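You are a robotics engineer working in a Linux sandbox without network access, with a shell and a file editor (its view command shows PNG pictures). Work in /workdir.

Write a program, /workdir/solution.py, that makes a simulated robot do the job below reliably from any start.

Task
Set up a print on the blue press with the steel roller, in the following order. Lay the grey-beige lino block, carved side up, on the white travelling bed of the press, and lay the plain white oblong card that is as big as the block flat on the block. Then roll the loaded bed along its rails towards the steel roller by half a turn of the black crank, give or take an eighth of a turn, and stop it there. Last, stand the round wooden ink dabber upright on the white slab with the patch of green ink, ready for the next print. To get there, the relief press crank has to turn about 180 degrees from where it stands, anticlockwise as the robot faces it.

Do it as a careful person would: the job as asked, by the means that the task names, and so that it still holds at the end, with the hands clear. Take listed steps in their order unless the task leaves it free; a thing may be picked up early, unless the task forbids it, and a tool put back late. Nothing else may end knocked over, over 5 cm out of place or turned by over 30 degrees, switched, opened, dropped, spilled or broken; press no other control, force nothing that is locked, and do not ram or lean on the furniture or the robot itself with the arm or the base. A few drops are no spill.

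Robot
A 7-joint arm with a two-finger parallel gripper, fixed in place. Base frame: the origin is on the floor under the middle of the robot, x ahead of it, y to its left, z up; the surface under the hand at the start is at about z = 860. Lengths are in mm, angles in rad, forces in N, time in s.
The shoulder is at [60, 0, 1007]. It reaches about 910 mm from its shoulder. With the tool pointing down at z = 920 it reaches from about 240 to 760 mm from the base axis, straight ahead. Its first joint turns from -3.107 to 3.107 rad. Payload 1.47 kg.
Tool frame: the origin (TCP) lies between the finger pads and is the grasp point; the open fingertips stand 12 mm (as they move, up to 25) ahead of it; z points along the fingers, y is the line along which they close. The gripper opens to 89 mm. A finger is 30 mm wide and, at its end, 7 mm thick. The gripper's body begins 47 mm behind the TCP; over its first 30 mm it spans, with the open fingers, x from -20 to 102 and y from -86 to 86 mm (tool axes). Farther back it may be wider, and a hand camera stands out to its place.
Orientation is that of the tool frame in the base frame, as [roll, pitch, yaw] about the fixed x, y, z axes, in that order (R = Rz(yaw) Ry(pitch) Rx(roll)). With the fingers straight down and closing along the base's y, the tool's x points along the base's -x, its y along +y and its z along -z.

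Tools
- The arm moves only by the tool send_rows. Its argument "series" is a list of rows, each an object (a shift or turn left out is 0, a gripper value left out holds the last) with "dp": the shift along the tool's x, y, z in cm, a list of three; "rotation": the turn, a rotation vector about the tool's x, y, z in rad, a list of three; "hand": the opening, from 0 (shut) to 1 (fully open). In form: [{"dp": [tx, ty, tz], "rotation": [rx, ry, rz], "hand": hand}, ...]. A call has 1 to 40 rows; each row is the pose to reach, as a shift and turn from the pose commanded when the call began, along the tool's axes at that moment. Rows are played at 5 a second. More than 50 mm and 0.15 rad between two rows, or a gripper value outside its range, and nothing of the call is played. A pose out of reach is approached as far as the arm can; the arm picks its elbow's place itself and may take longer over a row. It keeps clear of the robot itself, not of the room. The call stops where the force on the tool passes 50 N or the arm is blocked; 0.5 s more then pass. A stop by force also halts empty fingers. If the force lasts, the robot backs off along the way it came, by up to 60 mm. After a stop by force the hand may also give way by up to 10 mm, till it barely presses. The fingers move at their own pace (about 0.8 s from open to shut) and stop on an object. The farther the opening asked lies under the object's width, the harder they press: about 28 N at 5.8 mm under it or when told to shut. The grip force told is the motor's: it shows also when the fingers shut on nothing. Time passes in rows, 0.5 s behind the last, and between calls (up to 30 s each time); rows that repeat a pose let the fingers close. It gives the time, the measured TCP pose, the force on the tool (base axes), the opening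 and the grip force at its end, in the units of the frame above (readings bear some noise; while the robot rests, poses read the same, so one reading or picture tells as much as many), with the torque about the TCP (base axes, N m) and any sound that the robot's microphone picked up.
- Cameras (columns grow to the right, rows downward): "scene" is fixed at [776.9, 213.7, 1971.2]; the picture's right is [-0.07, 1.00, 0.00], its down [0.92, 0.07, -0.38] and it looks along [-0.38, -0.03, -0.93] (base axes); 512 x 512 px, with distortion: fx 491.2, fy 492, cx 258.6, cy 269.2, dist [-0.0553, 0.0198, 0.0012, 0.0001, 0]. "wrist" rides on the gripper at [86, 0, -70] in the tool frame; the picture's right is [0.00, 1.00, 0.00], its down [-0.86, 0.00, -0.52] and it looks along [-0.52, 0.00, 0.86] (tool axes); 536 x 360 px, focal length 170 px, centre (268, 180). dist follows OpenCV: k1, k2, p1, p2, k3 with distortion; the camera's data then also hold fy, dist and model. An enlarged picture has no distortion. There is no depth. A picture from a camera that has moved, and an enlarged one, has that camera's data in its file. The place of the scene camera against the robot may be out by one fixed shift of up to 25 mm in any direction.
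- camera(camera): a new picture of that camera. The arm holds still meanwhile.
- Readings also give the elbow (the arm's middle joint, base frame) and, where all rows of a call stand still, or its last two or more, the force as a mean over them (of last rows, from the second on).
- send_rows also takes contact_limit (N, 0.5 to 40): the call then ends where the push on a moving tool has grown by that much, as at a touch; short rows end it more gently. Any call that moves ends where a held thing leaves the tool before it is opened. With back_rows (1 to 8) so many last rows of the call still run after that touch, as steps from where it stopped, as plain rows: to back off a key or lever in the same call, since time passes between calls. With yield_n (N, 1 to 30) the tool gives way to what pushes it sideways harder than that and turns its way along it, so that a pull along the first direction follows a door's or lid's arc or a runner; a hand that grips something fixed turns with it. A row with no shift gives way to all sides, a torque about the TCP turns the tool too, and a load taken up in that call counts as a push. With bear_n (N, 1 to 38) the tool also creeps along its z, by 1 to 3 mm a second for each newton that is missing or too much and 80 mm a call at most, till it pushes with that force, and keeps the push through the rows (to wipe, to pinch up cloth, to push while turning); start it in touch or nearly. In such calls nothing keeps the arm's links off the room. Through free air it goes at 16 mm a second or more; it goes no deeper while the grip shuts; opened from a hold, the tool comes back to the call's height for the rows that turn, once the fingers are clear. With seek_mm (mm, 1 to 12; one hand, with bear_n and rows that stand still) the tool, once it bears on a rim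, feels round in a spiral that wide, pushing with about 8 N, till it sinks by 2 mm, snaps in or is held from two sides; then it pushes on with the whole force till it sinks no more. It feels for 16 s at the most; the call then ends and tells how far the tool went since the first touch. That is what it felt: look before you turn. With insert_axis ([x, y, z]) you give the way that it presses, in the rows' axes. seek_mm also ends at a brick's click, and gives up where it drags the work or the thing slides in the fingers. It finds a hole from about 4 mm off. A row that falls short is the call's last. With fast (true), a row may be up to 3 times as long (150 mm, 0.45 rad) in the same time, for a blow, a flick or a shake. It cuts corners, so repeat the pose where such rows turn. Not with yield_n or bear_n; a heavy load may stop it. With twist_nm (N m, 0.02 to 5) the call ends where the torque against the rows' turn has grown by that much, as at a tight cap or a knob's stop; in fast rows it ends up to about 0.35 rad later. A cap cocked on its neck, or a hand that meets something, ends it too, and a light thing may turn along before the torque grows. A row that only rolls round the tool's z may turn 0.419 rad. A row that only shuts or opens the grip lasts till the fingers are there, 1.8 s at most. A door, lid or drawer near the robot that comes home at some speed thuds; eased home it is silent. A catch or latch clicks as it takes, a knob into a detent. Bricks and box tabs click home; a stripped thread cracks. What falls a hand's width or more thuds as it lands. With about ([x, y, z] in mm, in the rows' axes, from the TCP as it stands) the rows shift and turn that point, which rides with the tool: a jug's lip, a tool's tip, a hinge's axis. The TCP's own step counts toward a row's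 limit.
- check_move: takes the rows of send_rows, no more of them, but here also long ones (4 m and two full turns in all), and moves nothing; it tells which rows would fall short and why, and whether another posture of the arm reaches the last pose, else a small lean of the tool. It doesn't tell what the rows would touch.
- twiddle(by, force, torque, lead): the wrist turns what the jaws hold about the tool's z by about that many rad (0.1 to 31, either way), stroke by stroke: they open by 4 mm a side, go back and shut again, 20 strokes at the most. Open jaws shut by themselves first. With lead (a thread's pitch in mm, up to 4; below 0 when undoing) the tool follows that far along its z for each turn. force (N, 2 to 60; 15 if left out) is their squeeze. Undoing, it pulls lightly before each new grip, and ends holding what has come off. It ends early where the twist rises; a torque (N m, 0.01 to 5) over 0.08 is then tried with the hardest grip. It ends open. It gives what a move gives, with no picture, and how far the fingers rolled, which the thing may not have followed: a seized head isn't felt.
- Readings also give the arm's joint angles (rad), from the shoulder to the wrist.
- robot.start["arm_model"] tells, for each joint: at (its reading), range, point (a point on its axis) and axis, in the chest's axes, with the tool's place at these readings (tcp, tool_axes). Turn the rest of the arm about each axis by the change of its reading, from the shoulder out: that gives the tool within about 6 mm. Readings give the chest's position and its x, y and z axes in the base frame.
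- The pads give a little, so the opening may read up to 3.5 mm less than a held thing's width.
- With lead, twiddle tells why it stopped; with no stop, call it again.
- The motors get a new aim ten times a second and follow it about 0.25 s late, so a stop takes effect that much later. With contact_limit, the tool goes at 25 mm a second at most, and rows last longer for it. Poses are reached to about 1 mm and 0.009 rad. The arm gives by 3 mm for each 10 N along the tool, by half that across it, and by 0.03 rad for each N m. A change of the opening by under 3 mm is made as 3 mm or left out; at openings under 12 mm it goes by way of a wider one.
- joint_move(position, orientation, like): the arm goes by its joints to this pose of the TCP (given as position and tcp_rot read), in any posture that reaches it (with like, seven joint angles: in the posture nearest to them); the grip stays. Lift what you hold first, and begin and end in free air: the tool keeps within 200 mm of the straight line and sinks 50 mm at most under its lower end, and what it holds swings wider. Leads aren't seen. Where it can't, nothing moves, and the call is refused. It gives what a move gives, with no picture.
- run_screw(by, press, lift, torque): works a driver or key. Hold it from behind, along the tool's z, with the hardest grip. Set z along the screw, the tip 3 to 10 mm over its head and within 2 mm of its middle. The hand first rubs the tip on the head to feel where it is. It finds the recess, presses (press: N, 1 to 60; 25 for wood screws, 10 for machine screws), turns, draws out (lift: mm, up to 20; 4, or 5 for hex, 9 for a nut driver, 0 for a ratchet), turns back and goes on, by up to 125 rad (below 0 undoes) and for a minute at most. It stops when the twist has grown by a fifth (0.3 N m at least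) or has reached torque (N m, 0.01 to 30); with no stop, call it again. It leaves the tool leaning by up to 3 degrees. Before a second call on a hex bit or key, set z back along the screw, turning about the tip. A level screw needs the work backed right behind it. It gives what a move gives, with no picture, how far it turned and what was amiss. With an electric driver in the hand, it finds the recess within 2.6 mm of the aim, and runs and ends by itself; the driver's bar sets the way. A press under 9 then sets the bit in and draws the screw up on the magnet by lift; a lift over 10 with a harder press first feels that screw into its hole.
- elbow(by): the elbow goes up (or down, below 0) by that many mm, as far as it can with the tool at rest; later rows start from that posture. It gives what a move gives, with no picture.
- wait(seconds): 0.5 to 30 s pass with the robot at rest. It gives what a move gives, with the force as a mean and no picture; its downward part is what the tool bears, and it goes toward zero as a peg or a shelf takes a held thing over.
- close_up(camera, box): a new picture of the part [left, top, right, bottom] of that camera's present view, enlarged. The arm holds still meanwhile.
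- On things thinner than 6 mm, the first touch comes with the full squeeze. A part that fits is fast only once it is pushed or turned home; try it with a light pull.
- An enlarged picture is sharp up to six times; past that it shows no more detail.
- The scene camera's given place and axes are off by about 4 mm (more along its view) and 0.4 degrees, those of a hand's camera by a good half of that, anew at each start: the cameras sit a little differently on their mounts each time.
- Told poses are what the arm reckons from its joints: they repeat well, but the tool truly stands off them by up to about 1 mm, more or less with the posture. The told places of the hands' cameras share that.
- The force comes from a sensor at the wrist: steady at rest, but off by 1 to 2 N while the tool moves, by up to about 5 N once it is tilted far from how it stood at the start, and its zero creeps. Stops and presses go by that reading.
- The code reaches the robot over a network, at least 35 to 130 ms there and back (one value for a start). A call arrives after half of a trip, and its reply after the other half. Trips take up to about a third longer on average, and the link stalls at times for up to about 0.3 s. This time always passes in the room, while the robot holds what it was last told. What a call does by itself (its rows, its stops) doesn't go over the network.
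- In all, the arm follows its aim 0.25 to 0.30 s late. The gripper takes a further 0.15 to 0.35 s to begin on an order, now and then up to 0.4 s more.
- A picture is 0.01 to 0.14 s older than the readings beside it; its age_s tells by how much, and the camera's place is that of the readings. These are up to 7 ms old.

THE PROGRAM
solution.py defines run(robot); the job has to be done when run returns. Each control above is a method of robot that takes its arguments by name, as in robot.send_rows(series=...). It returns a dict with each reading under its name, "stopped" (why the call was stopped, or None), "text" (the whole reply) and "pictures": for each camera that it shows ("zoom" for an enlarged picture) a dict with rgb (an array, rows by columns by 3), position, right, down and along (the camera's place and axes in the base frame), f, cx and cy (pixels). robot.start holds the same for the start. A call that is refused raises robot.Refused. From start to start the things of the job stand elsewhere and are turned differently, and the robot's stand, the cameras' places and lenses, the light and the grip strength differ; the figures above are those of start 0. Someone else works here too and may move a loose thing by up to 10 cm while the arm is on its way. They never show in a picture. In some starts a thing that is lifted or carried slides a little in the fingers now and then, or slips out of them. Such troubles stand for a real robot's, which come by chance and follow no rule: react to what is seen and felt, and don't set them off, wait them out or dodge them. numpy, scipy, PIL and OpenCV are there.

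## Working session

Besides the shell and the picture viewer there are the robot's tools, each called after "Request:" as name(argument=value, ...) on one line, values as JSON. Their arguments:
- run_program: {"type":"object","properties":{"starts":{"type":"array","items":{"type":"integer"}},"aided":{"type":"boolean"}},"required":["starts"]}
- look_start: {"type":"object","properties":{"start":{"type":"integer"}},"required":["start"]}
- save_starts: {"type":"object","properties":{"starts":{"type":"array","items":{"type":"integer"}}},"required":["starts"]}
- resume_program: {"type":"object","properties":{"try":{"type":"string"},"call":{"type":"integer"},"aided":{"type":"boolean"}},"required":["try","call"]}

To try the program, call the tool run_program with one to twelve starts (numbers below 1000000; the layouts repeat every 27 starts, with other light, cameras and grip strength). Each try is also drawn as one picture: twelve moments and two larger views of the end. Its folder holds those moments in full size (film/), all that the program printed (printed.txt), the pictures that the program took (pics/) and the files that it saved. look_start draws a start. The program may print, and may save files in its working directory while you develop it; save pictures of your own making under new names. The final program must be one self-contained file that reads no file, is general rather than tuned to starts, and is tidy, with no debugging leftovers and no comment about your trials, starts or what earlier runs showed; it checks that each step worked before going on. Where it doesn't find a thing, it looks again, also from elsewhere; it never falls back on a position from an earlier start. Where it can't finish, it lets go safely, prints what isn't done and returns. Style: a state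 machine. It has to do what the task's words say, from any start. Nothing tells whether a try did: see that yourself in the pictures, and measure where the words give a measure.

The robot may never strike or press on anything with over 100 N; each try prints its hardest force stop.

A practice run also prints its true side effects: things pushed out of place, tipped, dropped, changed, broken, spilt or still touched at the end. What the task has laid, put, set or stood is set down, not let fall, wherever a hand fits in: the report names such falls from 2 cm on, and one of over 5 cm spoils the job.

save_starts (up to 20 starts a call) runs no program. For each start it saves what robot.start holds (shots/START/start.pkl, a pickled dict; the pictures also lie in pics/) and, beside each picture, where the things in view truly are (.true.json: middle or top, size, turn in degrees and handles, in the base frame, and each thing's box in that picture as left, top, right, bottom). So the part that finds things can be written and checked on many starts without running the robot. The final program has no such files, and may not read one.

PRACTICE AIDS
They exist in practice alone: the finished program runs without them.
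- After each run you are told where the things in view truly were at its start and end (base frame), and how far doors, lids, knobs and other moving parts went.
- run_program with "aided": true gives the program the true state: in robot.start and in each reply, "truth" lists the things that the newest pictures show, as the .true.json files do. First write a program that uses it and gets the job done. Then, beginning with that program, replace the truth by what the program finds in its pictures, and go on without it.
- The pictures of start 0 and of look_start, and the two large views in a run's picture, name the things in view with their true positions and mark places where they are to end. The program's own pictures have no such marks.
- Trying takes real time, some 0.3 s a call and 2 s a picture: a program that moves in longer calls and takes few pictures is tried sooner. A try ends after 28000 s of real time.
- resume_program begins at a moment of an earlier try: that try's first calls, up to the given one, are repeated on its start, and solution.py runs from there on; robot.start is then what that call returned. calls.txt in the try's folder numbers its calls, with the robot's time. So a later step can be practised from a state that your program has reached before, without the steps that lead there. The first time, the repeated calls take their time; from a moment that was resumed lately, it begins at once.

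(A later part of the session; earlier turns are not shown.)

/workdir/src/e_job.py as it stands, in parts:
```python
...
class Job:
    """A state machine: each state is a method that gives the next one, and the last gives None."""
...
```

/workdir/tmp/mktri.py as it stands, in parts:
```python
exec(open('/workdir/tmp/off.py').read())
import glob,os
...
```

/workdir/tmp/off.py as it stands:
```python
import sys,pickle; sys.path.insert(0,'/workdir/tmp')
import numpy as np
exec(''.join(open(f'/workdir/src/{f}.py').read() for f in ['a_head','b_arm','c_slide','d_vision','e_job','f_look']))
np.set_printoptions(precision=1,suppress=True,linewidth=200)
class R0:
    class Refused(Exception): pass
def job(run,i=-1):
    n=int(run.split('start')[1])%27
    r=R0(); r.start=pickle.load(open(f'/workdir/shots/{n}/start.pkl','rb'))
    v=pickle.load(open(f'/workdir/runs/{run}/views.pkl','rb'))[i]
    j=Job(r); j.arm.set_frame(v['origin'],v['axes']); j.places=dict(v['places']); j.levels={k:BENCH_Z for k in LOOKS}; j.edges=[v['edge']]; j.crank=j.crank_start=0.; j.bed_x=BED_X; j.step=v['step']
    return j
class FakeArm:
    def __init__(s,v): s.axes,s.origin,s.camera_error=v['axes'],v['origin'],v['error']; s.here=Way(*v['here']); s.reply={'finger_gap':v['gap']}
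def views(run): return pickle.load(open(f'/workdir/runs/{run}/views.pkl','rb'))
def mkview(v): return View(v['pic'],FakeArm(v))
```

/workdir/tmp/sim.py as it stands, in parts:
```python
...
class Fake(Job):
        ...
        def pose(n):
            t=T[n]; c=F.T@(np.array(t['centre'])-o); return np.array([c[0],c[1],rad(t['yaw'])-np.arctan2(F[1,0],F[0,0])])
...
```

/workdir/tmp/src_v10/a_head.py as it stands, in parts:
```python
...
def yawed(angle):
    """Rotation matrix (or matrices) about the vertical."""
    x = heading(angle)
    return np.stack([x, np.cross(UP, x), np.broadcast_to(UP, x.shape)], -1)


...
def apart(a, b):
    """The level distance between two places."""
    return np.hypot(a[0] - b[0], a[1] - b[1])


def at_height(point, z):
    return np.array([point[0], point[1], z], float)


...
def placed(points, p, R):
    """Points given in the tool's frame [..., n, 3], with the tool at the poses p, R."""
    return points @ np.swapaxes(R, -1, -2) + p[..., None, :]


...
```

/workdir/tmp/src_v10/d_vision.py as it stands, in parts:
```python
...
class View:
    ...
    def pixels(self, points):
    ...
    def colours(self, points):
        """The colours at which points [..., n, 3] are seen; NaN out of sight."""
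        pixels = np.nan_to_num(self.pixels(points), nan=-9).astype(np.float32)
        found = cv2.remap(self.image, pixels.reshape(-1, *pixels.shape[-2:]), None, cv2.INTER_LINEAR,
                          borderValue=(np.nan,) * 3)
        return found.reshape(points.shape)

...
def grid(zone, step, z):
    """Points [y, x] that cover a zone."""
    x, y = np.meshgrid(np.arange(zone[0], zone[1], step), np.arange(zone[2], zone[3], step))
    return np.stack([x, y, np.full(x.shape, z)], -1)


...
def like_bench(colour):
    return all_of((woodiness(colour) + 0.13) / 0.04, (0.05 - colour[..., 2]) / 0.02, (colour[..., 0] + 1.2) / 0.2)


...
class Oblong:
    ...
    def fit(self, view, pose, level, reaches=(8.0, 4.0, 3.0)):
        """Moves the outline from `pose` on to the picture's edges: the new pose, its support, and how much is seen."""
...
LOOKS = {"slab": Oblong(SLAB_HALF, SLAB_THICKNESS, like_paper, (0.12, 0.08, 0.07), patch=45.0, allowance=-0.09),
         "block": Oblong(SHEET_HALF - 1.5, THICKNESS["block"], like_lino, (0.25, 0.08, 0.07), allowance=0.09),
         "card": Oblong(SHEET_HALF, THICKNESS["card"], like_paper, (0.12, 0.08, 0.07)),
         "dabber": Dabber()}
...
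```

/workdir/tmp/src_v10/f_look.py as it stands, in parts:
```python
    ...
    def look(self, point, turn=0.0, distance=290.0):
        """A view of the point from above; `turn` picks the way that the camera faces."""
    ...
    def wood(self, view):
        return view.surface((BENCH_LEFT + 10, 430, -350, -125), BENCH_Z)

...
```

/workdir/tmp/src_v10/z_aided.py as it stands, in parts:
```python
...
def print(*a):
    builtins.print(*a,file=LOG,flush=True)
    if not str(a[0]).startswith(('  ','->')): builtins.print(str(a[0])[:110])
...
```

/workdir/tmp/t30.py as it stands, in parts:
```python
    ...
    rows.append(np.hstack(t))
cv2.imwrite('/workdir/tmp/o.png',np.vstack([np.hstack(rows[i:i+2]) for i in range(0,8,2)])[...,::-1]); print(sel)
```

```bash
cd /workdir && sed -n 1,76p src/c_slide.py; cat > tmp/t33.py <<'E'
exec(open('/workdir/tmp/off.py').read())
run='082_start5048'; V=views(run)
idx=[i for i,v in enumerate(V) if v['step']==1]
for i in idx[:14]: print(i,V[i]['calls'][:4],V[i]['places'].get('card'))
tiles=[]
for i in idx[:10]:
    w=V[i]; v=mkview(w); g=grid((-240,60,-460,-260),1.25,860)[::-1]; px=np.nan_to_num(v.pixels(g),nan=-9).astype(np.float32)
    t=cv2.remap(w['pic']['rgb'],px,None,cv2.INTER_CUBIC); cv2.putText(t,str(i),(3,14),0,.5,(255,0,0),2); tiles.append(t)
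cv2.imwrite('/workdir/tmp/o.png',np.vstack([np.hstack(tiles[:5]),np.hstack(tiles[5:10])])[...,::-1])
E
python tmp/t33.py
```

```text
# ---------------------------------------------------------------- sliding and pinching the flat things
# A sheet (the block or the card) has the pose (x, y, yaw of its long side). A push is (side, bend, length):
# both fingers bear on one edge and drive the sheet along yaw + side * 90 degrees, on an arc of that curvature.

PUSH_BEND = (1 / 150, 1 / 100)           # the tightest arcs for a push on a short and on a long edge
PUSH_LEVER = (3000.0, 2600.0)            # on an arc the fingers bear off the middle by this times the bend
RUN_UP = 9.0                             # the fingers come down this far behind the edge
INSET = 15.0                             # the sheet's middle stays this far within the bench's edge
PINCH_DIP, LAY_DIP = rad(40), rad(42)
PINCH_DEPTH, PINCH_CREEP = 33.0, 5.0     # the sheet ends this much less deep in the fingers as they shut
FEEL_SHORT = 28.0                        # the support is felt for this much short, in case the sheet has slid


def slid(pose, side, bend, length):
    """Where a push takes the sheet."""
    turn = bend * length
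    chord = length * np.sinc(turn / (2 * np.pi))
    course = pose[..., 2] + side * QUARTER + turn / 2
    return np.stack([pose[..., 0] + chord * np.cos(course), pose[..., 1] + chord * np.sin(course),
                     pose[..., 2] + turn], -1)


def length_to(pose, side, bend, y):
    """How long a push must be to bring the sheet's middle forward to y; NaN where it never does."""
    course = pose[..., 2] + side * QUARTER
    with np.errstate(invalid="ignore"):
        arrival = -np.arccos(np.cos(course) - bend * (y - pose[..., 1]))
        return (wrap(arrival - course) * np.sign(bend)) / np.abs(bend)


class Stance:
    """A way to hold the hand for a push along x: its orientation, its opening, and how little it is liked."""

    def __init__(self, R, gap, cost):
        self.R, self.gap, self.cost = R, gap, cost
        self.offset = {name: pushing_offset(R, gap, heading(0.0), thickness)
                       for name, thickness in THICKNESS.items()}
        self.toes = np.array([(x, side * (gap / 2 + out), tip_length(gap) - back)
                              for x in range(-16, 17, 8) for side in (-1, 1) for out, back in ((6, 0), (13, 10))])

    def poses(self, name, track, side, bend):
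        """The tool's poses [..., step] as it pushes a sheet along `track` with its fingertips on the bench."""
        side, bend = np.asarray(side)[..., None], np.asarray(bend)[..., None]
        contact = np.stack(np.broadcast_arrays(-SHEET_HALF[side % 2], -np.take(PUSH_LEVER, side % 2) * bend, 0), -1)
        frames = yawed(track[..., 2] + side * QUARTER)
        p = track * (1, 1, 0) + BENCH_Z * UP + (frames @ (contact + self.offset[name])[..., None])[..., 0]
        return p, frames @ self.R


# With the fingers side by side, the hand stands upright or leans over the sheet. For narrow places the fingers
# are shut, and to get under the crank the hand leans aside.
STANCES = sorted([Stance(R, 36.0, 0.5 * lean) for lean in rad([0, 20, 35, 48])
                  for R in (upright(0.0, -lean), upright(np.pi, lean))]
                 + [Stance(leaning(QUARTER, aside) @ flatwise(0.0, QUARTER, side), 0.0, 0.8 + 3 * abs(aside))
                    for aside in rad([0, -32, 32]) for side in (1, -1)], key=lambda stance: stance.cost)


def push_track(pose, side, bend, length, count):
    """Poses [..., count + 1] along pushes, the first of them a run-up behind the sheet."""
    side, bend, length = (np.asarray(value)[..., None] for value in (side, bend, length))
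    along = np.concatenate([np.full(length.shape, -RUN_UP), length * np.linspace(0, 1, count)], -1)
    return slid(pose[..., None, :], side, np.where(along < 0, 0, bend), along)


class Pinch:
    """A hold on a sheet's near long edge, and the poses that hinge it up or down about its far edge."""

    def __init__(self, name, camera_side, offset, depth):
        self.thickness, self.camera_side, self.offset, self.depth = THICKNESS[name], camera_side, offset, depth

    @staticmethod
    def at_edge(pose, edge, camera_side):
        """For sheets over the bench's edge: the hand's course, its offset to the left, and the depth it gets."""
        skew = wrap(pose[..., 2], np.pi)
        least = 12.0 if camera_side < 0 else -25.0      # on the right, the camera must miss the press's side frame
        offset = np.clip(25 * skew / rad(15), least, 25.0)
16 ['view', 'look', 'locate_on_bench', '<genexpr>'] None
17 ['view', 'has_moved', 'try_push', 'slide_sheet'] [-129.5 -288.9    0. ]
18 ['view', 'look', 'locate_on_bench', '<genexpr>'] None
19 ['view', 'look', 'locate_on_bench', '<genexpr>'] None
20 ['view', 'has_moved', 'try_push', 'slide_sheet'] [ -40.9 -363.6   -0.1]
21 ['view', 'look', 'locate_on_bench', '<genexpr>'] None
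22 ['view', 'has_moved', 'try_push', 'slide_sheet'] [-115.7 -375.8    0.2]
23 ['view', 'look', 'locate_on_bench', '<genexpr>'] None
24 ['view', 'has_moved', 'try_push', 'slide_sheet'] [ -76.  -372.8    0.1]
25 ['view', 'look', 'locate_on_bench', '<genexpr>'] None
26 ['view', 'look', 'locate_on_bench', '<genexpr>'] None
27 ['view', 'look', 'locate_on_bench', '<genexpr>'] None
28 ['view', 'look', 'locate_on_bench', '<genexpr>'] None
29 ['view', 'look', 'locate_on_bench', '<genexpr>'] None
```

View /workdir/tmp/o.png

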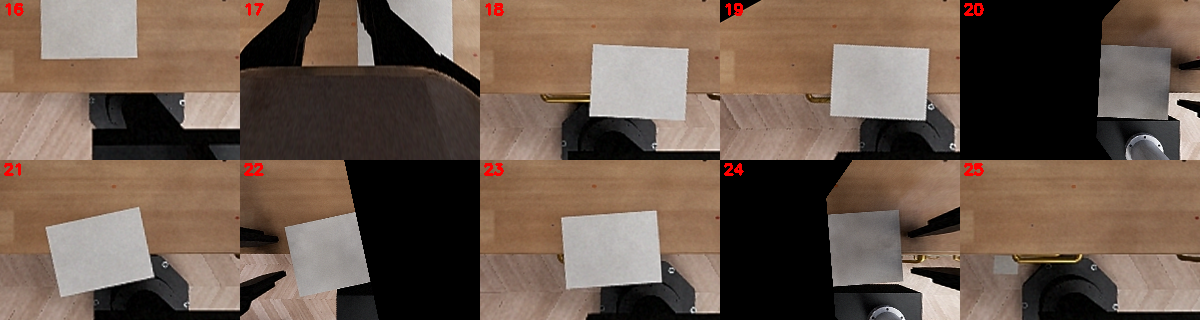

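```bash
cd /workdir && cat > tmp/t34.py <<'E'
import re,glob,os
tot=0;n=0
for d in sorted(glob.glob('/workdir/runs/*')):
    r=os.path.basename(d)
    if int(r[:3]) not in (35,47,60,71,72,78,81,82) or not os.path.exists(d+'/log.txt'): continue
    n+=1; last=None; pend=None; why=''
    for l in open(d+'/log.txt'):
        m=re.match(r'\s+bench (True|False) (block|card) (?:\[\s*(\S+)\s+(\S+)\s+(\S+?)\s*\]|-).*edge (\S+)',l)
        if m:
            cur=(m[2],)+((float(m[3]),float(m[4])-float(m[6]),float(m[5])) if m[3] else (None,)*3)
            if pend and pend[0]==cur[0]: print(r,why,pend[0],'(%.0f, in %.0f, %.0f)'%pend[1:],'->','LOST' if cur[1] is None else '(%.0f, in %.0f, %.0f)'%cur[1:]); tot+=1
            pend=None; last=cur; why=''
        elif 'approach None/' in l: why='nopath'
        elif l.startswith('-> slide_sheet') and last and last[2] is not None and last[2]<36: pend=last
print(n,tot)
E
python tmp/t34.py
```

```text
035_start3025  card (-119, in 32, 17) -> (-114, in 16, 17)
035_start3026  card (-112, in 26, 20) -> (-109, in 16, 20)
035_start3032  card (-114, in 30, 18) -> (-110, in 16, 18)
035_start3033  block (17, in 26, 23) -> (19, in 15, 16)
035_start3034  card (-95, in 26, 46) -> (-88, in 14, 38)
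047_start3035  card (-60, in 34, 12) -> (-56, in 15, 12)
047_start3037  card (51, in 23, 22) -> (36, in 10, 30)
047_start3040  card (-96, in 22, 46) -> (-90, in 14, 40)
047_start3041  card (-111, in 34, 27) -> (-100, in 16, 33)
047_start3042  card (-46, in 36, 32) -> (-35, in 21, 38)
047_start3044  card (-92, in 28, 46) -> (-84, in 13, 37)
060_start5004  card (-89, in 28, 45) -> (-80, in 12, 35)
060_start5005  card (-104, in 35, 36) -> (-92, in 21, 41)
060_start5010  card (-108, in 23, 29) -> (-91, in 31, 25)
060_start5010  card (-91, in 31, 25) -> (-81, in 16, 36)
060_start5011  card (-94, in 26, 47) -> (-87, in 14, 38)
071_start5004  card (-103, in 30, 36) -> (-92, in 15, 36)
071_start5013  card (-88, in 25, 46) -> (-81, in 13, 39)
071_start5017  card (-118, in 33, 16) -> (-111, in 15, 22)
072_start5020  card (-95, in 29, 42) -> (-85, in 14, 36)
072_start5022  card (100, in 35, 17) -> (105, in 16, 17)
072_start5023  card (-119, in 34, 16) -> (-113, in 16, 16)
072_start5025  card (53, in 28, 2) -> (54, in 15, 2)
072_start5027  card (78, in 36, 14) -> (86, in 16, 20)
072_start5029  block (11, in 35, -4) -> (11, in 16, 1)
072_start5030  card (-115, in 28, 18) -> (-111, in 16, 18)
078_start5024  card (-120, in 33, 16) -> (-115, in 15, 17)
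081_start5031  block (17, in 24, 23) -> (19, in 15, 17)
081_start5031  card (-103, in 35, 33) -> (-92, in 16, 33)
081_start5032  card (-104, in 36, 36) -> (-87, in 16, 43)
081_start5035  card (43, in 29, 19) -> (48, in 16, 19)
081_start5037  card (-110, in 28, 26) -> (-93, in 40, 30)
081_start5038  card (-93, in 24, 46) -> (-88, in 13, 38)
081_start5039  card (-103, in 33, 36) -> (-92, in 18, 36)
081_start5042  card (-93, in 26, 47) -> (-86, in 13, 38)
082_start5047  card (-114, in 36, 22) -> (-145, in 12, 36)
082_start5048  block (20, in 22, -53) -> (11, in 16, -54)
082_start5048 nopath card (-41, in 13, -3) -> (-116, in 1, 12)
082_start5048  card (-116, in 1, 12) -> (-76, in 4, 4)
082_start5048 nopath card (-76, in 4, 4) -> LOST
082_start5051  card (-109, in 25, 21) -> (-106, in 17, 20)
86 41
```

```bash
cd /workdir && cat > tmp/t35.py <<'E'
exec(open('/workdir/tmp/off.py').read())
import glob,os
R=[]
for d in sorted(glob.glob('/workdir/runs/*')):
    run=os.path.basename(d)
    if int(run[:3]) not in (47,60,71,72,78,81,82) or not os.path.exists(d+'/views.pkl'): continue
    V=views(run)
    for i,w in enumerate(V):
        if 'has_moved' not in w['calls'] or w['step']>1 or 'move_dabber' in w['calls']: continue
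        name='card' if 'clear_card' in w['calls'] else ('block','card')[w['step']]
        v=mkview(w); pose=w['places'][name]; look=LOOKS[name]
        found,support,seen=look.fit(v,pose,860.)
        pts=placed(grid((-52,53,-37,38),4.,look.height),at_height(pose,860.),yawed(pose[2]))
        c=v.colours(pts)-Job.wood(None,v); ok=np.isfinite(c[...,0]); e=look.evidence(c)[ok]; b=like_bench(c)[ok]
        nxt=[x['places'][name] for x in V[i+1:i+6] if name in x['places']]
        R.append((run,i,name,w['calls'][2],seen,support,apart(found,pose),ok.mean(),(e>0).mean() if ok.any() else -1,(b>0).mean() if ok.any() else -1))
pickle.dump(R,open('/workdir/tmp/hm.pkl','wb'))
print(len(R))
for kind in ('try_push','lay_sheet'):
    X=np.array([r[4:] for r in R if r[3]==kind]); print(kind,len(X),'seen<.3:',(X[:,0]<.3).mean(),'area<.05',(X[:,3]<.05).mean())
for r in R:
    flagged=r[4]>=.3 and not(r[5]>.5 and r[6]<6)
    if flagged or r[7]>.03 and r[9]>.3: print(*r[:4],'seen %.2f sup %.2f d %.0f area %.2f own %.2f bench %.2f'%r[4:],'FLAG' if flagged else '')
E
python tmp/t35.py 2>&1 | grep -v Warn | tail -60
```

```text
071_start5013 9 block try_push seen 0.50 sup 0.25 d 1 area 1.00 own 0.31 bench 0.94 FLAG
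071_start5013 11 block try_push seen 0.50 sup 0.38 d 2 area 1.00 own 0.29 bench 0.95 FLAG
071_start5015 11 block lay_sheet seen 0.75 sup 0.75 d 4 area 0.86 own 0.95 bench 0.42 
071_start5015 15 card try_push seen 0.19 sup 0.00 d 0 area 0.50 own 0.00 bench 0.99 
072_start5016 9 block try_push seen 0.56 sup 0.67 d 8 area 0.96 own 0.95 bench 0.38 FLAG
072_start5016 11 block try_push seen 0.56 sup 0.56 d 8 area 0.96 own 0.23 bench 0.80 FLAG
072_start5016 13 block lay_sheet seen 0.81 sup 0.85 d 2 area 0.85 own 0.95 bench 0.42 
072_start5020 11 block try_push seen 0.44 sup 0.86 d 2 area 0.97 own 0.90 bench 0.77 
072_start5020 13 block lay_sheet seen 0.81 sup 0.54 d 3 area 0.84 own 0.98 bench 0.46 
072_start5021 13 block try_push seen 0.44 sup 0.86 d 2 area 0.97 own 0.96 bench 0.62 
072_start5021 15 block lay_sheet seen 0.75 sup 0.75 d 1 area 0.85 own 0.72 bench 0.71 
072_start5022 9 block try_push seen 0.06 sup 0.00 d 1 area 0.21 own 0.05 bench 1.00 
072_start5022 14 block lay_sheet seen 0.81 sup 0.46 d 2 area 0.85 own 0.93 bench 0.45 FLAG
072_start5022 16 block lay_sheet seen 0.81 sup 0.46 d 2 area 0.85 own 0.93 bench 0.45 FLAG
072_start5023 9 block try_push seen 0.62 sup 0.20 d 7 area 1.00 own 0.01 bench 1.00 FLAG
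072_start5023 12 block try_push seen 0.62 sup 0.90 d 2 area 0.97 own 0.61 bench 0.94 
072_start5023 14 block try_push seen 0.06 sup 1.00 d 1 area 0.18 own 0.29 bench 0.71 
072_start5023 16 block try_push seen 0.06 sup 1.00 d 0 area 0.74 own 0.99 bench 0.70 
072_start5023 20 block try_push seen 0.50 sup 0.75 d 1 area 0.99 own 0.50 bench 0.84 
072_start5024 9 block try_push seen 0.19 sup 1.00 d 1 area 0.50 own 1.00 bench 0.50 
072_start5024 11 block lay_sheet seen 0.81 sup 0.46 d 2 area 0.87 own 0.97 bench 0.32 FLAG
072_start5024 13 block lay_sheet seen 0.81 sup 0.46 d 2 area 0.85 own 0.96 bench 0.35 FLAG
072_start5024 16 block try_push seen 0.56 sup 0.22 d 1 area 0.91 own 0.05 bench 1.00 FLAG
072_start5024 21 block lay_sheet seen 0.75 sup 0.67 d 1 area 0.79 own 0.97 bench 0.32 
072_start5025 9 block try_push seen 0.56 sup 0.33 d 7 area 0.92 own 0.91 bench 0.35 FLAG
072_start5025 11 block try_push seen 0.50 sup 0.50 d 5 area 0.92 own 0.89 bench 0.33 FLAG
072_start5025 13 block try_push seen 0.12 sup 1.00 d 2 area 0.48 own 1.00 bench 0.55 
072_start5026 11 block lay_sheet seen 0.75 sup 0.75 d 4 area 0.78 own 0.96 bench 0.50 
072_start5027 11 block lay_sheet seen 0.75 sup 0.58 d 3 area 0.75 own 0.93 bench 0.52 
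078_start5024 9 block try_push seen 0.12 sup 1.00 d 1 area 0.50 own 1.00 bench 0.46 
078_start5024 11 block lay_sheet seen 0.81 sup 0.46 d 2 area 0.85 own 0.97 bench 0.37 FLAG
078_start5024 13 block lay_sheet seen 0.81 sup 0.46 d 2 area 0.85 own 0.96 bench 0.37 FLAG
078_start5027 11 block lay_sheet seen 0.75 sup 0.67 d 3 area 0.76 own 0.93 bench 0.43 
081_start5032 11 block lay_sheet seen 0.81 sup 0.69 d 2 area 0.84 own 0.77 bench 0.67 
081_start5033 15 card try_push seen 0.06 sup 0.00 d 5 area 0.70 own 0.96 bench 0.49 
081_start5034 9 block try_push seen 0.56 sup 0.00 d 5 area 0.95 own 0.20 bench 0.83 FLAG
081_start5034 12 block try_push seen 0.31 sup 1.00 d 5 area 0.63 own 0.99 bench 0.50 
081_start5034 14 block try_push seen 0.50 sup 1.00 d 3 area 0.98 own 0.57 bench 0.72 
081_start5035 9 block try_push seen 0.00 sup 0.00 d 0 area 0.12 own 0.03 bench 0.50 
081_start5035 15 block lay_sheet seen 0.81 sup 0.62 d 3 area 0.84 own 0.97 bench 0.50 
081_start5037 9 block try_push seen 0.44 sup 0.57 d 3 area 0.98 own 0.53 bench 0.91 
081_start5037 11 block lay_sheet seen 0.81 sup 0.54 d 1 area 0.86 own 0.90 bench 0.67 
081_start5038 9 block try_push seen 0.69 sup 0.00 d 2 area 0.95 own 0.08 bench 0.92 FLAG
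081_start5038 14 block try_push seen 0.62 sup 0.70 d 1 area 0.98 own 0.74 bench 0.78 
081_start5038 16 block try_push seen 0.44 sup 1.00 d 0 area 0.96 own 0.98 bench 0.40 
081_start5039 11 block lay_sheet seen 0.81 sup 0.69 d 2 area 0.84 own 0.94 bench 0.43 
081_start5040 9 block try_push seen 0.50 sup 0.62 d 4 area 1.00 own 0.63 bench 0.87 
081_start5042 11 block lay_sheet seen 0.81 sup 0.54 d 1 area 0.85 own 0.97 bench 0.54 
082_start5045 11 block lay_sheet seen 0.81 sup 0.69 d 4 area 0.85 own 0.98 bench 0.45 
082_start5046 11 block lay_sheet seen 0.81 sup 0.46 d 3 area 0.81 own 0.92 bench 0.34 FLAG
082_start5046 13 block lay_sheet seen 0.75 sup 0.50 d 4 area 0.81 own 0.92 bench 0.36 FLAG
082_start5047 11 block try_push seen 0.50 sup 0.62 d 1 area 0.98 own 0.96 bench 0.79 
082_start5047 13 block lay_sheet seen 0.81 sup 0.62 d 4 area 0.86 own 0.94 bench 0.58 
082_start5048 17 card try_push seen 0.12 sup 0.50 d 8 area 0.47 own 0.04 bench 0.95 
082_start5050 9 block try_push seen 0.50 sup 0.62 d 2 area 1.00 own 0.50 bench 0.79 
082_start5052 11 block try_push seen 0.44 sup 0.29 d 3 area 0.97 own 0.94 bench 0.29 FLAG
082_start5052 13 block try_push seen 0.44 sup 0.57 d 7 area 0.97 own 0.96 bench 0.28 FLAG
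082_start5053 11 block lay_sheet seen 0.75 sup 0.83 d 1 area 0.77 own 0.99 bench 0.51 
082_start5054 9 block try_push seen 0.06 sup 1.00 d 0 area 0.21 own 0.61 bench 0.56 
082_start5054 15 card try_push seen 0.19 sup 0.00 d 0 area 0.74 own 0.66 bench 0.83 
```

```bash
cd /workdir && ls src tmp | head -120 && wc -l src/* && cat src/a_head.py
```

```text
src:
a_head.py
b_arm.py
c_slide.py
d_vision.py
e_job.py
f_look.py
log.txt
z_aided.py

tmp:
R.pkl
a.png
b1.py
b2.py
base.py
bench.py
bench0.py
build.sh
carv.pkl
cov.py
d_fit.py
dab.pkl
data.py
dbg.py
dv.bak
e1.py
e10.py
e11.py
e12.py
e2.py
e3.py
e4.py
e40.py
e41.py
e42.py
e43.py
e44.py
e5.py
e6.py
e7.py
e8.py
e9.py
ed.py
evdab.py
fal.pkl
final.sh
hm.pkl
lay.py
lg.sh
m.png
m0.png
m1.png
m2.png
mc.py
mkdab.py
mkfal.py
mkres.py
mktri.py
mont.py
o.png
off.py
p1.py
p10.py
p2.py
p3.py
p4.py
p5.py
p6.py
p7.py
p8.py
p9.py
pn.pkl
rep.sh
rows.pkl
s19.png
s4.png
sim.py
sim1.txt
sim2.txt
sim3.txt
sim4.txt
sim5.txt
sim6.txt
sol_022.py
sol_047.py
src_v1
src_v10
src_v2
src_v3
src_v4
src_v5
src_v6
src_v7
src_v8
src_v9
src_v9b
st.py
st2.py
t.py
t1.py
t10.py
t11.py
t12.py
t13.py
t14.py
t15.py
t16.py
t17.py
t18.py
t19.py
t2.py
t20.py
t21.py
t22.py
t23.py
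t24.py
t25.py
t26.py
t27.py
   274 src/a_head.py
   248 src/b_arm.py
   276 src/c_slide.py
   491 src/d_vision.py
   592 src/e_job.py
   179 src/f_look.py
     0 src/log.txt
    64 src/z_aided.py
  2124 total
"""Sets up a print: block on the bed, card on the block, half a turn of the crank, dabber on the ink.

The block and the card are too wide and too thin to be picked off the bench, so each is slid part way
over the bench's front edge, pinched by its faces, and hinged down again where it belongs.

Everything is reckoned in the press's frame (mm, rad): the origin lies on the floor under the middle
of the roller, x runs along the rails to the right, y away from the robot and z up.
"""
from collections import Counter, namedtuple
from itertools import product

import cv2
import numpy as np
from scipy.interpolate import RegularGridInterpolator
from scipy.ndimage import gaussian_filter1d
from scipy.spatial.transform import Rotation

rad = np.radians
UP = np.array([0.0, 0.0, 1.0])
QUARTER = np.pi / 2

# The press and the things of the job.
BENCH_Z, BENCH_LEFT = 860.0, -360.0
FOOT_Z, BED_Z = 873.0, 946.0
BED_HALF = np.array([120.0, 90.0])
BED_X = -163.0                # middle of the bed while the crank points up
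BED_TRAVEL = 28.0             # mm for each rad of the crank
CRANK_Z, CRANK_RADIUS = 980.0, 85.0
HANDLE_Y, HANDLE_RADIUS = (-175.0, -123.0), 12.0
SHEET_HALF = np.array([60.0, 45.0])
THICKNESS = {"block": 6.0, "card": 0.7}
SLAB_HALF, SLAB_THICKNESS = np.array([65.0, 60.0]), 8.0
DABBER_RADIUS, DABBER_HEIGHT = 22.0, 95.0
DABBER_TILTS = rad([0, 31, 98])       # it rests upright, on its foot's bevel, or on its side
DABBER_FOOT = np.array([(-12, 13), (-5, 22.5), (3, 22.5), (13, 12)])       # from the foot's middle, and radius
DABBER_SHAFT = np.array([(20, 9), (30, 8.5), (40, 8.8), (50, 10), (60, 11), (68, 12)])
DABBER_KNOB = np.array([(72, 12.5), (83, 6)])

# The hand.
FULL_GAP = 89.0
CAMERA = np.array([86.0, 0.0, -70.0])
SIGHT = np.array([-0.225, 0.0, 0.974])       # a line of sight from the camera that clears the fingers well
CHAMFER = rad(33)             # of a fingertip's back
WRIST_LENGTH = 247.0
TRAVEL_Z = 1140.0             # the arm changes its posture at this height

Way = namedtuple("Way", "p R gap")      # a pose of the tool and the opening of the fingers


class Trouble(Exception):
    """A step went amiss; the job looks again and goes on."""


class GiveUp(Exception):
    """The job can't be finished."""


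# ---------------------------------------------------------------- geometry

def heading(angle):
    """Level unit vector(s) at that angle from the x axis."""
    angle = np.asarray(angle, float)
    return np.stack([np.cos(angle), np.sin(angle), np.zeros_like(angle)], -1)


def yawed(angle):
    """Rotation matrix (or matrices) about the vertical."""
    x = heading(angle)
    return np.stack([x, np.cross(UP, x), np.broadcast_to(UP, x.shape)], -1)


def unit(vectors):
    return vectors / np.maximum(np.linalg.norm(vectors, axis=-1, keepdims=True), 1e-9)


def wrap(angle, period=2 * np.pi):
    return (angle + period / 2) % period - period / 2


def apart(a, b):
    """The level distance between two places."""
    return np.hypot(a[0] - b[0], a[1] - b[1])


def at_height(point, z):
    return np.array([point[0], point[1], z], float)


def leaning(course, lean):
    """The turn that swings fingers which point down towards `course`."""
    return Rotation.from_rotvec(lean * heading(course - QUARTER)).as_matrix()


def upright(yaw, lean=0.0):
    """Fingers down and side by side; the camera faces `yaw` and the fingers lean that way."""
    return leaning(yaw, lean) @ yawed(yaw) @ np.diag([1.0, -1.0, -1.0])


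def flatwise(yaw, dip, camera_side):
    """One finger over the other, pointing along `yaw` and `dip` below level; camera left (1) or right (-1)."""
    z = np.array([np.cos(dip), 0.0, -np.sin(dip)])
    x = np.array([0.0, camera_side, 0.0])
    return yawed(yaw) @ np.column_stack([x, np.cross(z, x), z])


def shifted(way, by):
    return way._replace(p=way.p + by)


def subdivide(paths, step, turn):
    """Cuts paths of equally many ways into short steps: positions, orientations and gaps, each [path, step]."""
    p, R, gap = (np.array([[way[k] for way in path] for path in paths], float) for k in range(3))
    out = [(p[:, 0], R[:, 0], gap[:, 0])]
    for i in range(p.shape[1] - 1):
        shift = p[:, i + 1] - p[:, i]
        twist = Rotation.from_matrix(R[:, i].transpose(0, 2, 1) @ R[:, i + 1]).as_rotvec()
        need = max(np.linalg.norm(shift, axis=1).max() / step, np.linalg.norm(twist, axis=1).max() / turn)
        count = max(1, int(np.ceil(need)))
        for t in np.arange(1, count + 1) / count:
            out.append((p[:, i] + t * shift, R[:, i] @ Rotation.from_rotvec(t * twist).as_matrix(),
                        gap[:, i] + t * (gap[:, i + 1] - gap[:, i])))
    return tuple(np.stack(column, 1) for column in zip(*out))


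def placed(points, p, R):
    """Points given in the tool's frame [..., n, 3], with the tool at the poses p, R."""
    return points @ np.swapaxes(R, -1, -2) + p[..., None, :]


def outline(pose, half, z):
    """Corners (the first four) and further rim points of rectangles at pose[..., (x, y, yaw)]."""
    rim = np.array([(1, 1), (-1, 1), (-1, -1), (1, -1), (1, 0), (-1, 0),
                    (0.33, 1), (-0.33, 1), (0.33, -1), (-0.33, -1)]) * half
    pose = np.asarray(pose, float)
    middle = np.concatenate([pose[..., :2], np.full(pose.shape[:-1] + (1,), z)], -1)
    return placed(np.pad(rim, ((0, 0), (0, 1))), middle, yawed(pose[..., 2]))


def handle_point(angle, y):
    """Axis of the crank's handle; the angle runs anticlockwise from the top, as the robot faces it."""
    angle, y = np.broadcast_arrays(angle, y)
    return np.stack([-CRANK_RADIUS * np.sin(angle), y, CRANK_Z + CRANK_RADIUS * np.cos(angle)], -1)


def foot_height(tilt):
    """How high the middle of the dabber's foot is over what bears it."""
    return np.interp(tilt, DABBER_TILTS, (12.0, 17.5, 22.5))


def shortfall(value, wanted, least=0.0):
    """A cost: 0 from `wanted` up, 1 at `least`, and endless below that."""
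    return np.where(value < least, np.inf, (np.maximum(wanted - value, 0) / (wanted - least)) ** 2)


# ---------------------------------------------------------------- shapes of the hand and the room

def knuckle_angle(gap):
    return np.arcsin((gap / 2 - 9) / 55)


def tip_length(gap):
    """How far the fingertips stand ahead of the TCP."""
    return 55 * np.cos(knuckle_angle(gap)) - 29.9


def hand_spheres(gap):
    """Centres [..., n, 3] and radii of spheres that fill the hand, bar the very fingertips."""
    gap = np.asarray(gap, float)
    tip, swing = tip_length(gap), knuckle_angle(gap) + rad(27)
    spheres = [(0, 0, -150, 42), (0, 0, -195, 42), (0, 0, -240, 48),
               (-42, 0, -101, 24), (55, 0, -100, 22), (86, 0, -78, 27)]
    for side in (-1, 1):
        spheres += [(0, side * 27, -72, 27), (0, side * 18, -110, 36),
                    (0, side * (23 + 55 * np.sin(swing)), 55 * np.cos(swing) - 97, 14)]
        spheres += [(x, side * (gap / 2 + 5), tip - back, 9) for x in (-8, 8) for back in (22, 38)]
    centres = np.stack([np.stack(np.broadcast_arrays(x, y, z, gap)[:3], -1) for x, y, z, _ in spheres], -2)
    return centres, np.array([sphere[3] for sphere in spheres], float)


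def fingertips(gap):
    """Points that fill the last centimetres of both fingers."""
    return np.array([(x, side * (gap / 2 + part * np.interp(back, (0, 10), (6, 13))), tip_length(gap) - back)
                     for x in np.linspace(-16, 16, 17) for side in (-1, 1)
                     for part in np.linspace(0, 1, 4) for back in np.arange(0, 16, 1.0)])


def pushing_offset(R, gap, ahead, height):
    """From the spot on the ground under the edge that the fingers push along `ahead`, to the TCP.

    The fingers just touch the ground, and the pushed edge reaches up to `height`."""
    points = fingertips(gap) @ R.T
    ground = points[:, 2].min()
    low = points[points[:, 2] <= ground + height]
    front = low[low @ ahead > (low @ ahead).max() - 0.5]
    return -at_height(front.mean(0), ground)


def box(xs, ys, zs):
    """An upright box as (middle, half sizes, yaw)."""
    ends = np.array([xs, ys, zs], float)
    return ends.mean(1), np.abs(ends[:, 1] - ends[:, 0]) / 2, 0.0


def standing(pose, half, z, height):
    """The box round a thing that rests at the height z; it reaches well down into what bears the thing."""
    return at_height(pose, z + height / 2 - 50), np.array([*half, height / 2 + 50]), pose[2]


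def bench(edge):
    """The bench, whose front is at y = `edge`."""
    return box((BENCH_LEFT, 2000), (edge, 190), (0, BENCH_Z))


def crank_boxes(angle):
    x, _, z = handle_point(angle, 0.0)
    reach = HANDLE_RADIUS + 2
    return [box((x - reach, x + reach), (HANDLE_Y[0] - 2, -112), (z - reach, z + reach)),
            box((min(x, 0) - 12, max(x, 0) + 12), (-126, -112), (min(z, CRANK_Z) - 12, max(z, CRANK_Z) + 12))]


def furniture(edge):
    """The press without its crank, and what stands round it."""
    return [box((BENCH_LEFT, 2000), (edge - 30, 190), (0, BENCH_Z - 55)),   # drawers and their handles
            box((-2000, 2000), (158, 600), (0, 1040)),                      # upstand
            box((-2000, 2000), (175, 600), (0, 2500)),                      # wall
            box((-2000, 2000), (20, 600), (1310, 2500)),                    # shelf
            box((-2000, -385), (-170, 600), (0, 1100)),                     # drying rack
            box((-2000, -370), (80, 600), (0, 1500)),
            box((440, 2000), (-215, 600), (0, 1150)),                       # things farther along the bench
            box((450, 2000), (edge, 600), (0, BENCH_Z + 20)),
            box((-292, 297), (-118, 118), (0, FOOT_Z)),                     # foot of the press
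            box((-285, 290), (-86, 86), (0, BED_Z)),                        # rails
            box((-285, 290), (-91, 91), (BED_Z - 18, BED_Z)),               # the bed, wherever it stands
            box((-30, 30), (-100, 100), (0, 1012)),                         # roller
            box((-50, 50), (-114, -92), (0, 1054)),                         # side frames
            box((-50, 50), (92, 114), (0, 1054))]


def clearance(boxes, points):
    """Distance from each point to the nearest box; below 0 inside one."""
    x, y, z = np.moveaxis(np.asarray(points, np.float32), -1, 0).copy()
    best = np.full(x.shape, 1000, np.float32)
    for middle, half, yaw in boxes:
        (mx, my, mz), (hx, hy, hz) = middle.tolist(), half.tolist()
        a, b = x - mx, y - my
        if yaw:
            cos, sin = float(np.cos(yaw)), float(np.sin(yaw))
            a, b = cos * a + sin * b, cos * b - sin * a
        a, b, c = np.abs(a) - hx, np.abs(b) - hy, np.abs(z - mz) - hz
        outside = np.sqrt(np.maximum(a, 0) ** 2 + np.maximum(b, 0) ** 2 + np.maximum(c, 0) ** 2)
        best = np.minimum(best, outside + np.minimum(np.maximum(np.maximum(a, b), c), 0))
    return best


def hand_room(boxes, p, R, gap):
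    """The distance of the hand, at each of the poses, from the nearest box."""
    centres, radii = hand_spheres(gap)
    return (clearance(boxes, placed(centres, p, R)) - radii).min(-1)


def hand_cost(boxes, p, R, gap, least=2.0):
    """The cost of the hand's nearness to the boxes along the poses [..., step]; endless where it would meet one."""
    centres, radii = hand_spheres(gap)
    points = placed(centres, p, R).astype(np.float32)
    return sum(shortfall((clearance([one], points) - radii).min((-1, -2)), 18.0, least) for one in boxes)


def rod_distance(points, a, b):
    """Distance of points [..., n, 3] from the segment a to b."""
    a, span = a[..., None, :], (b - a)[..., None, :]
    t = np.clip(((points - a) * span).sum(-1) / (span * span).sum(-1), 0, 1)
    return np.linalg.norm(points - a - t[..., None] * span, axis=-1)
```

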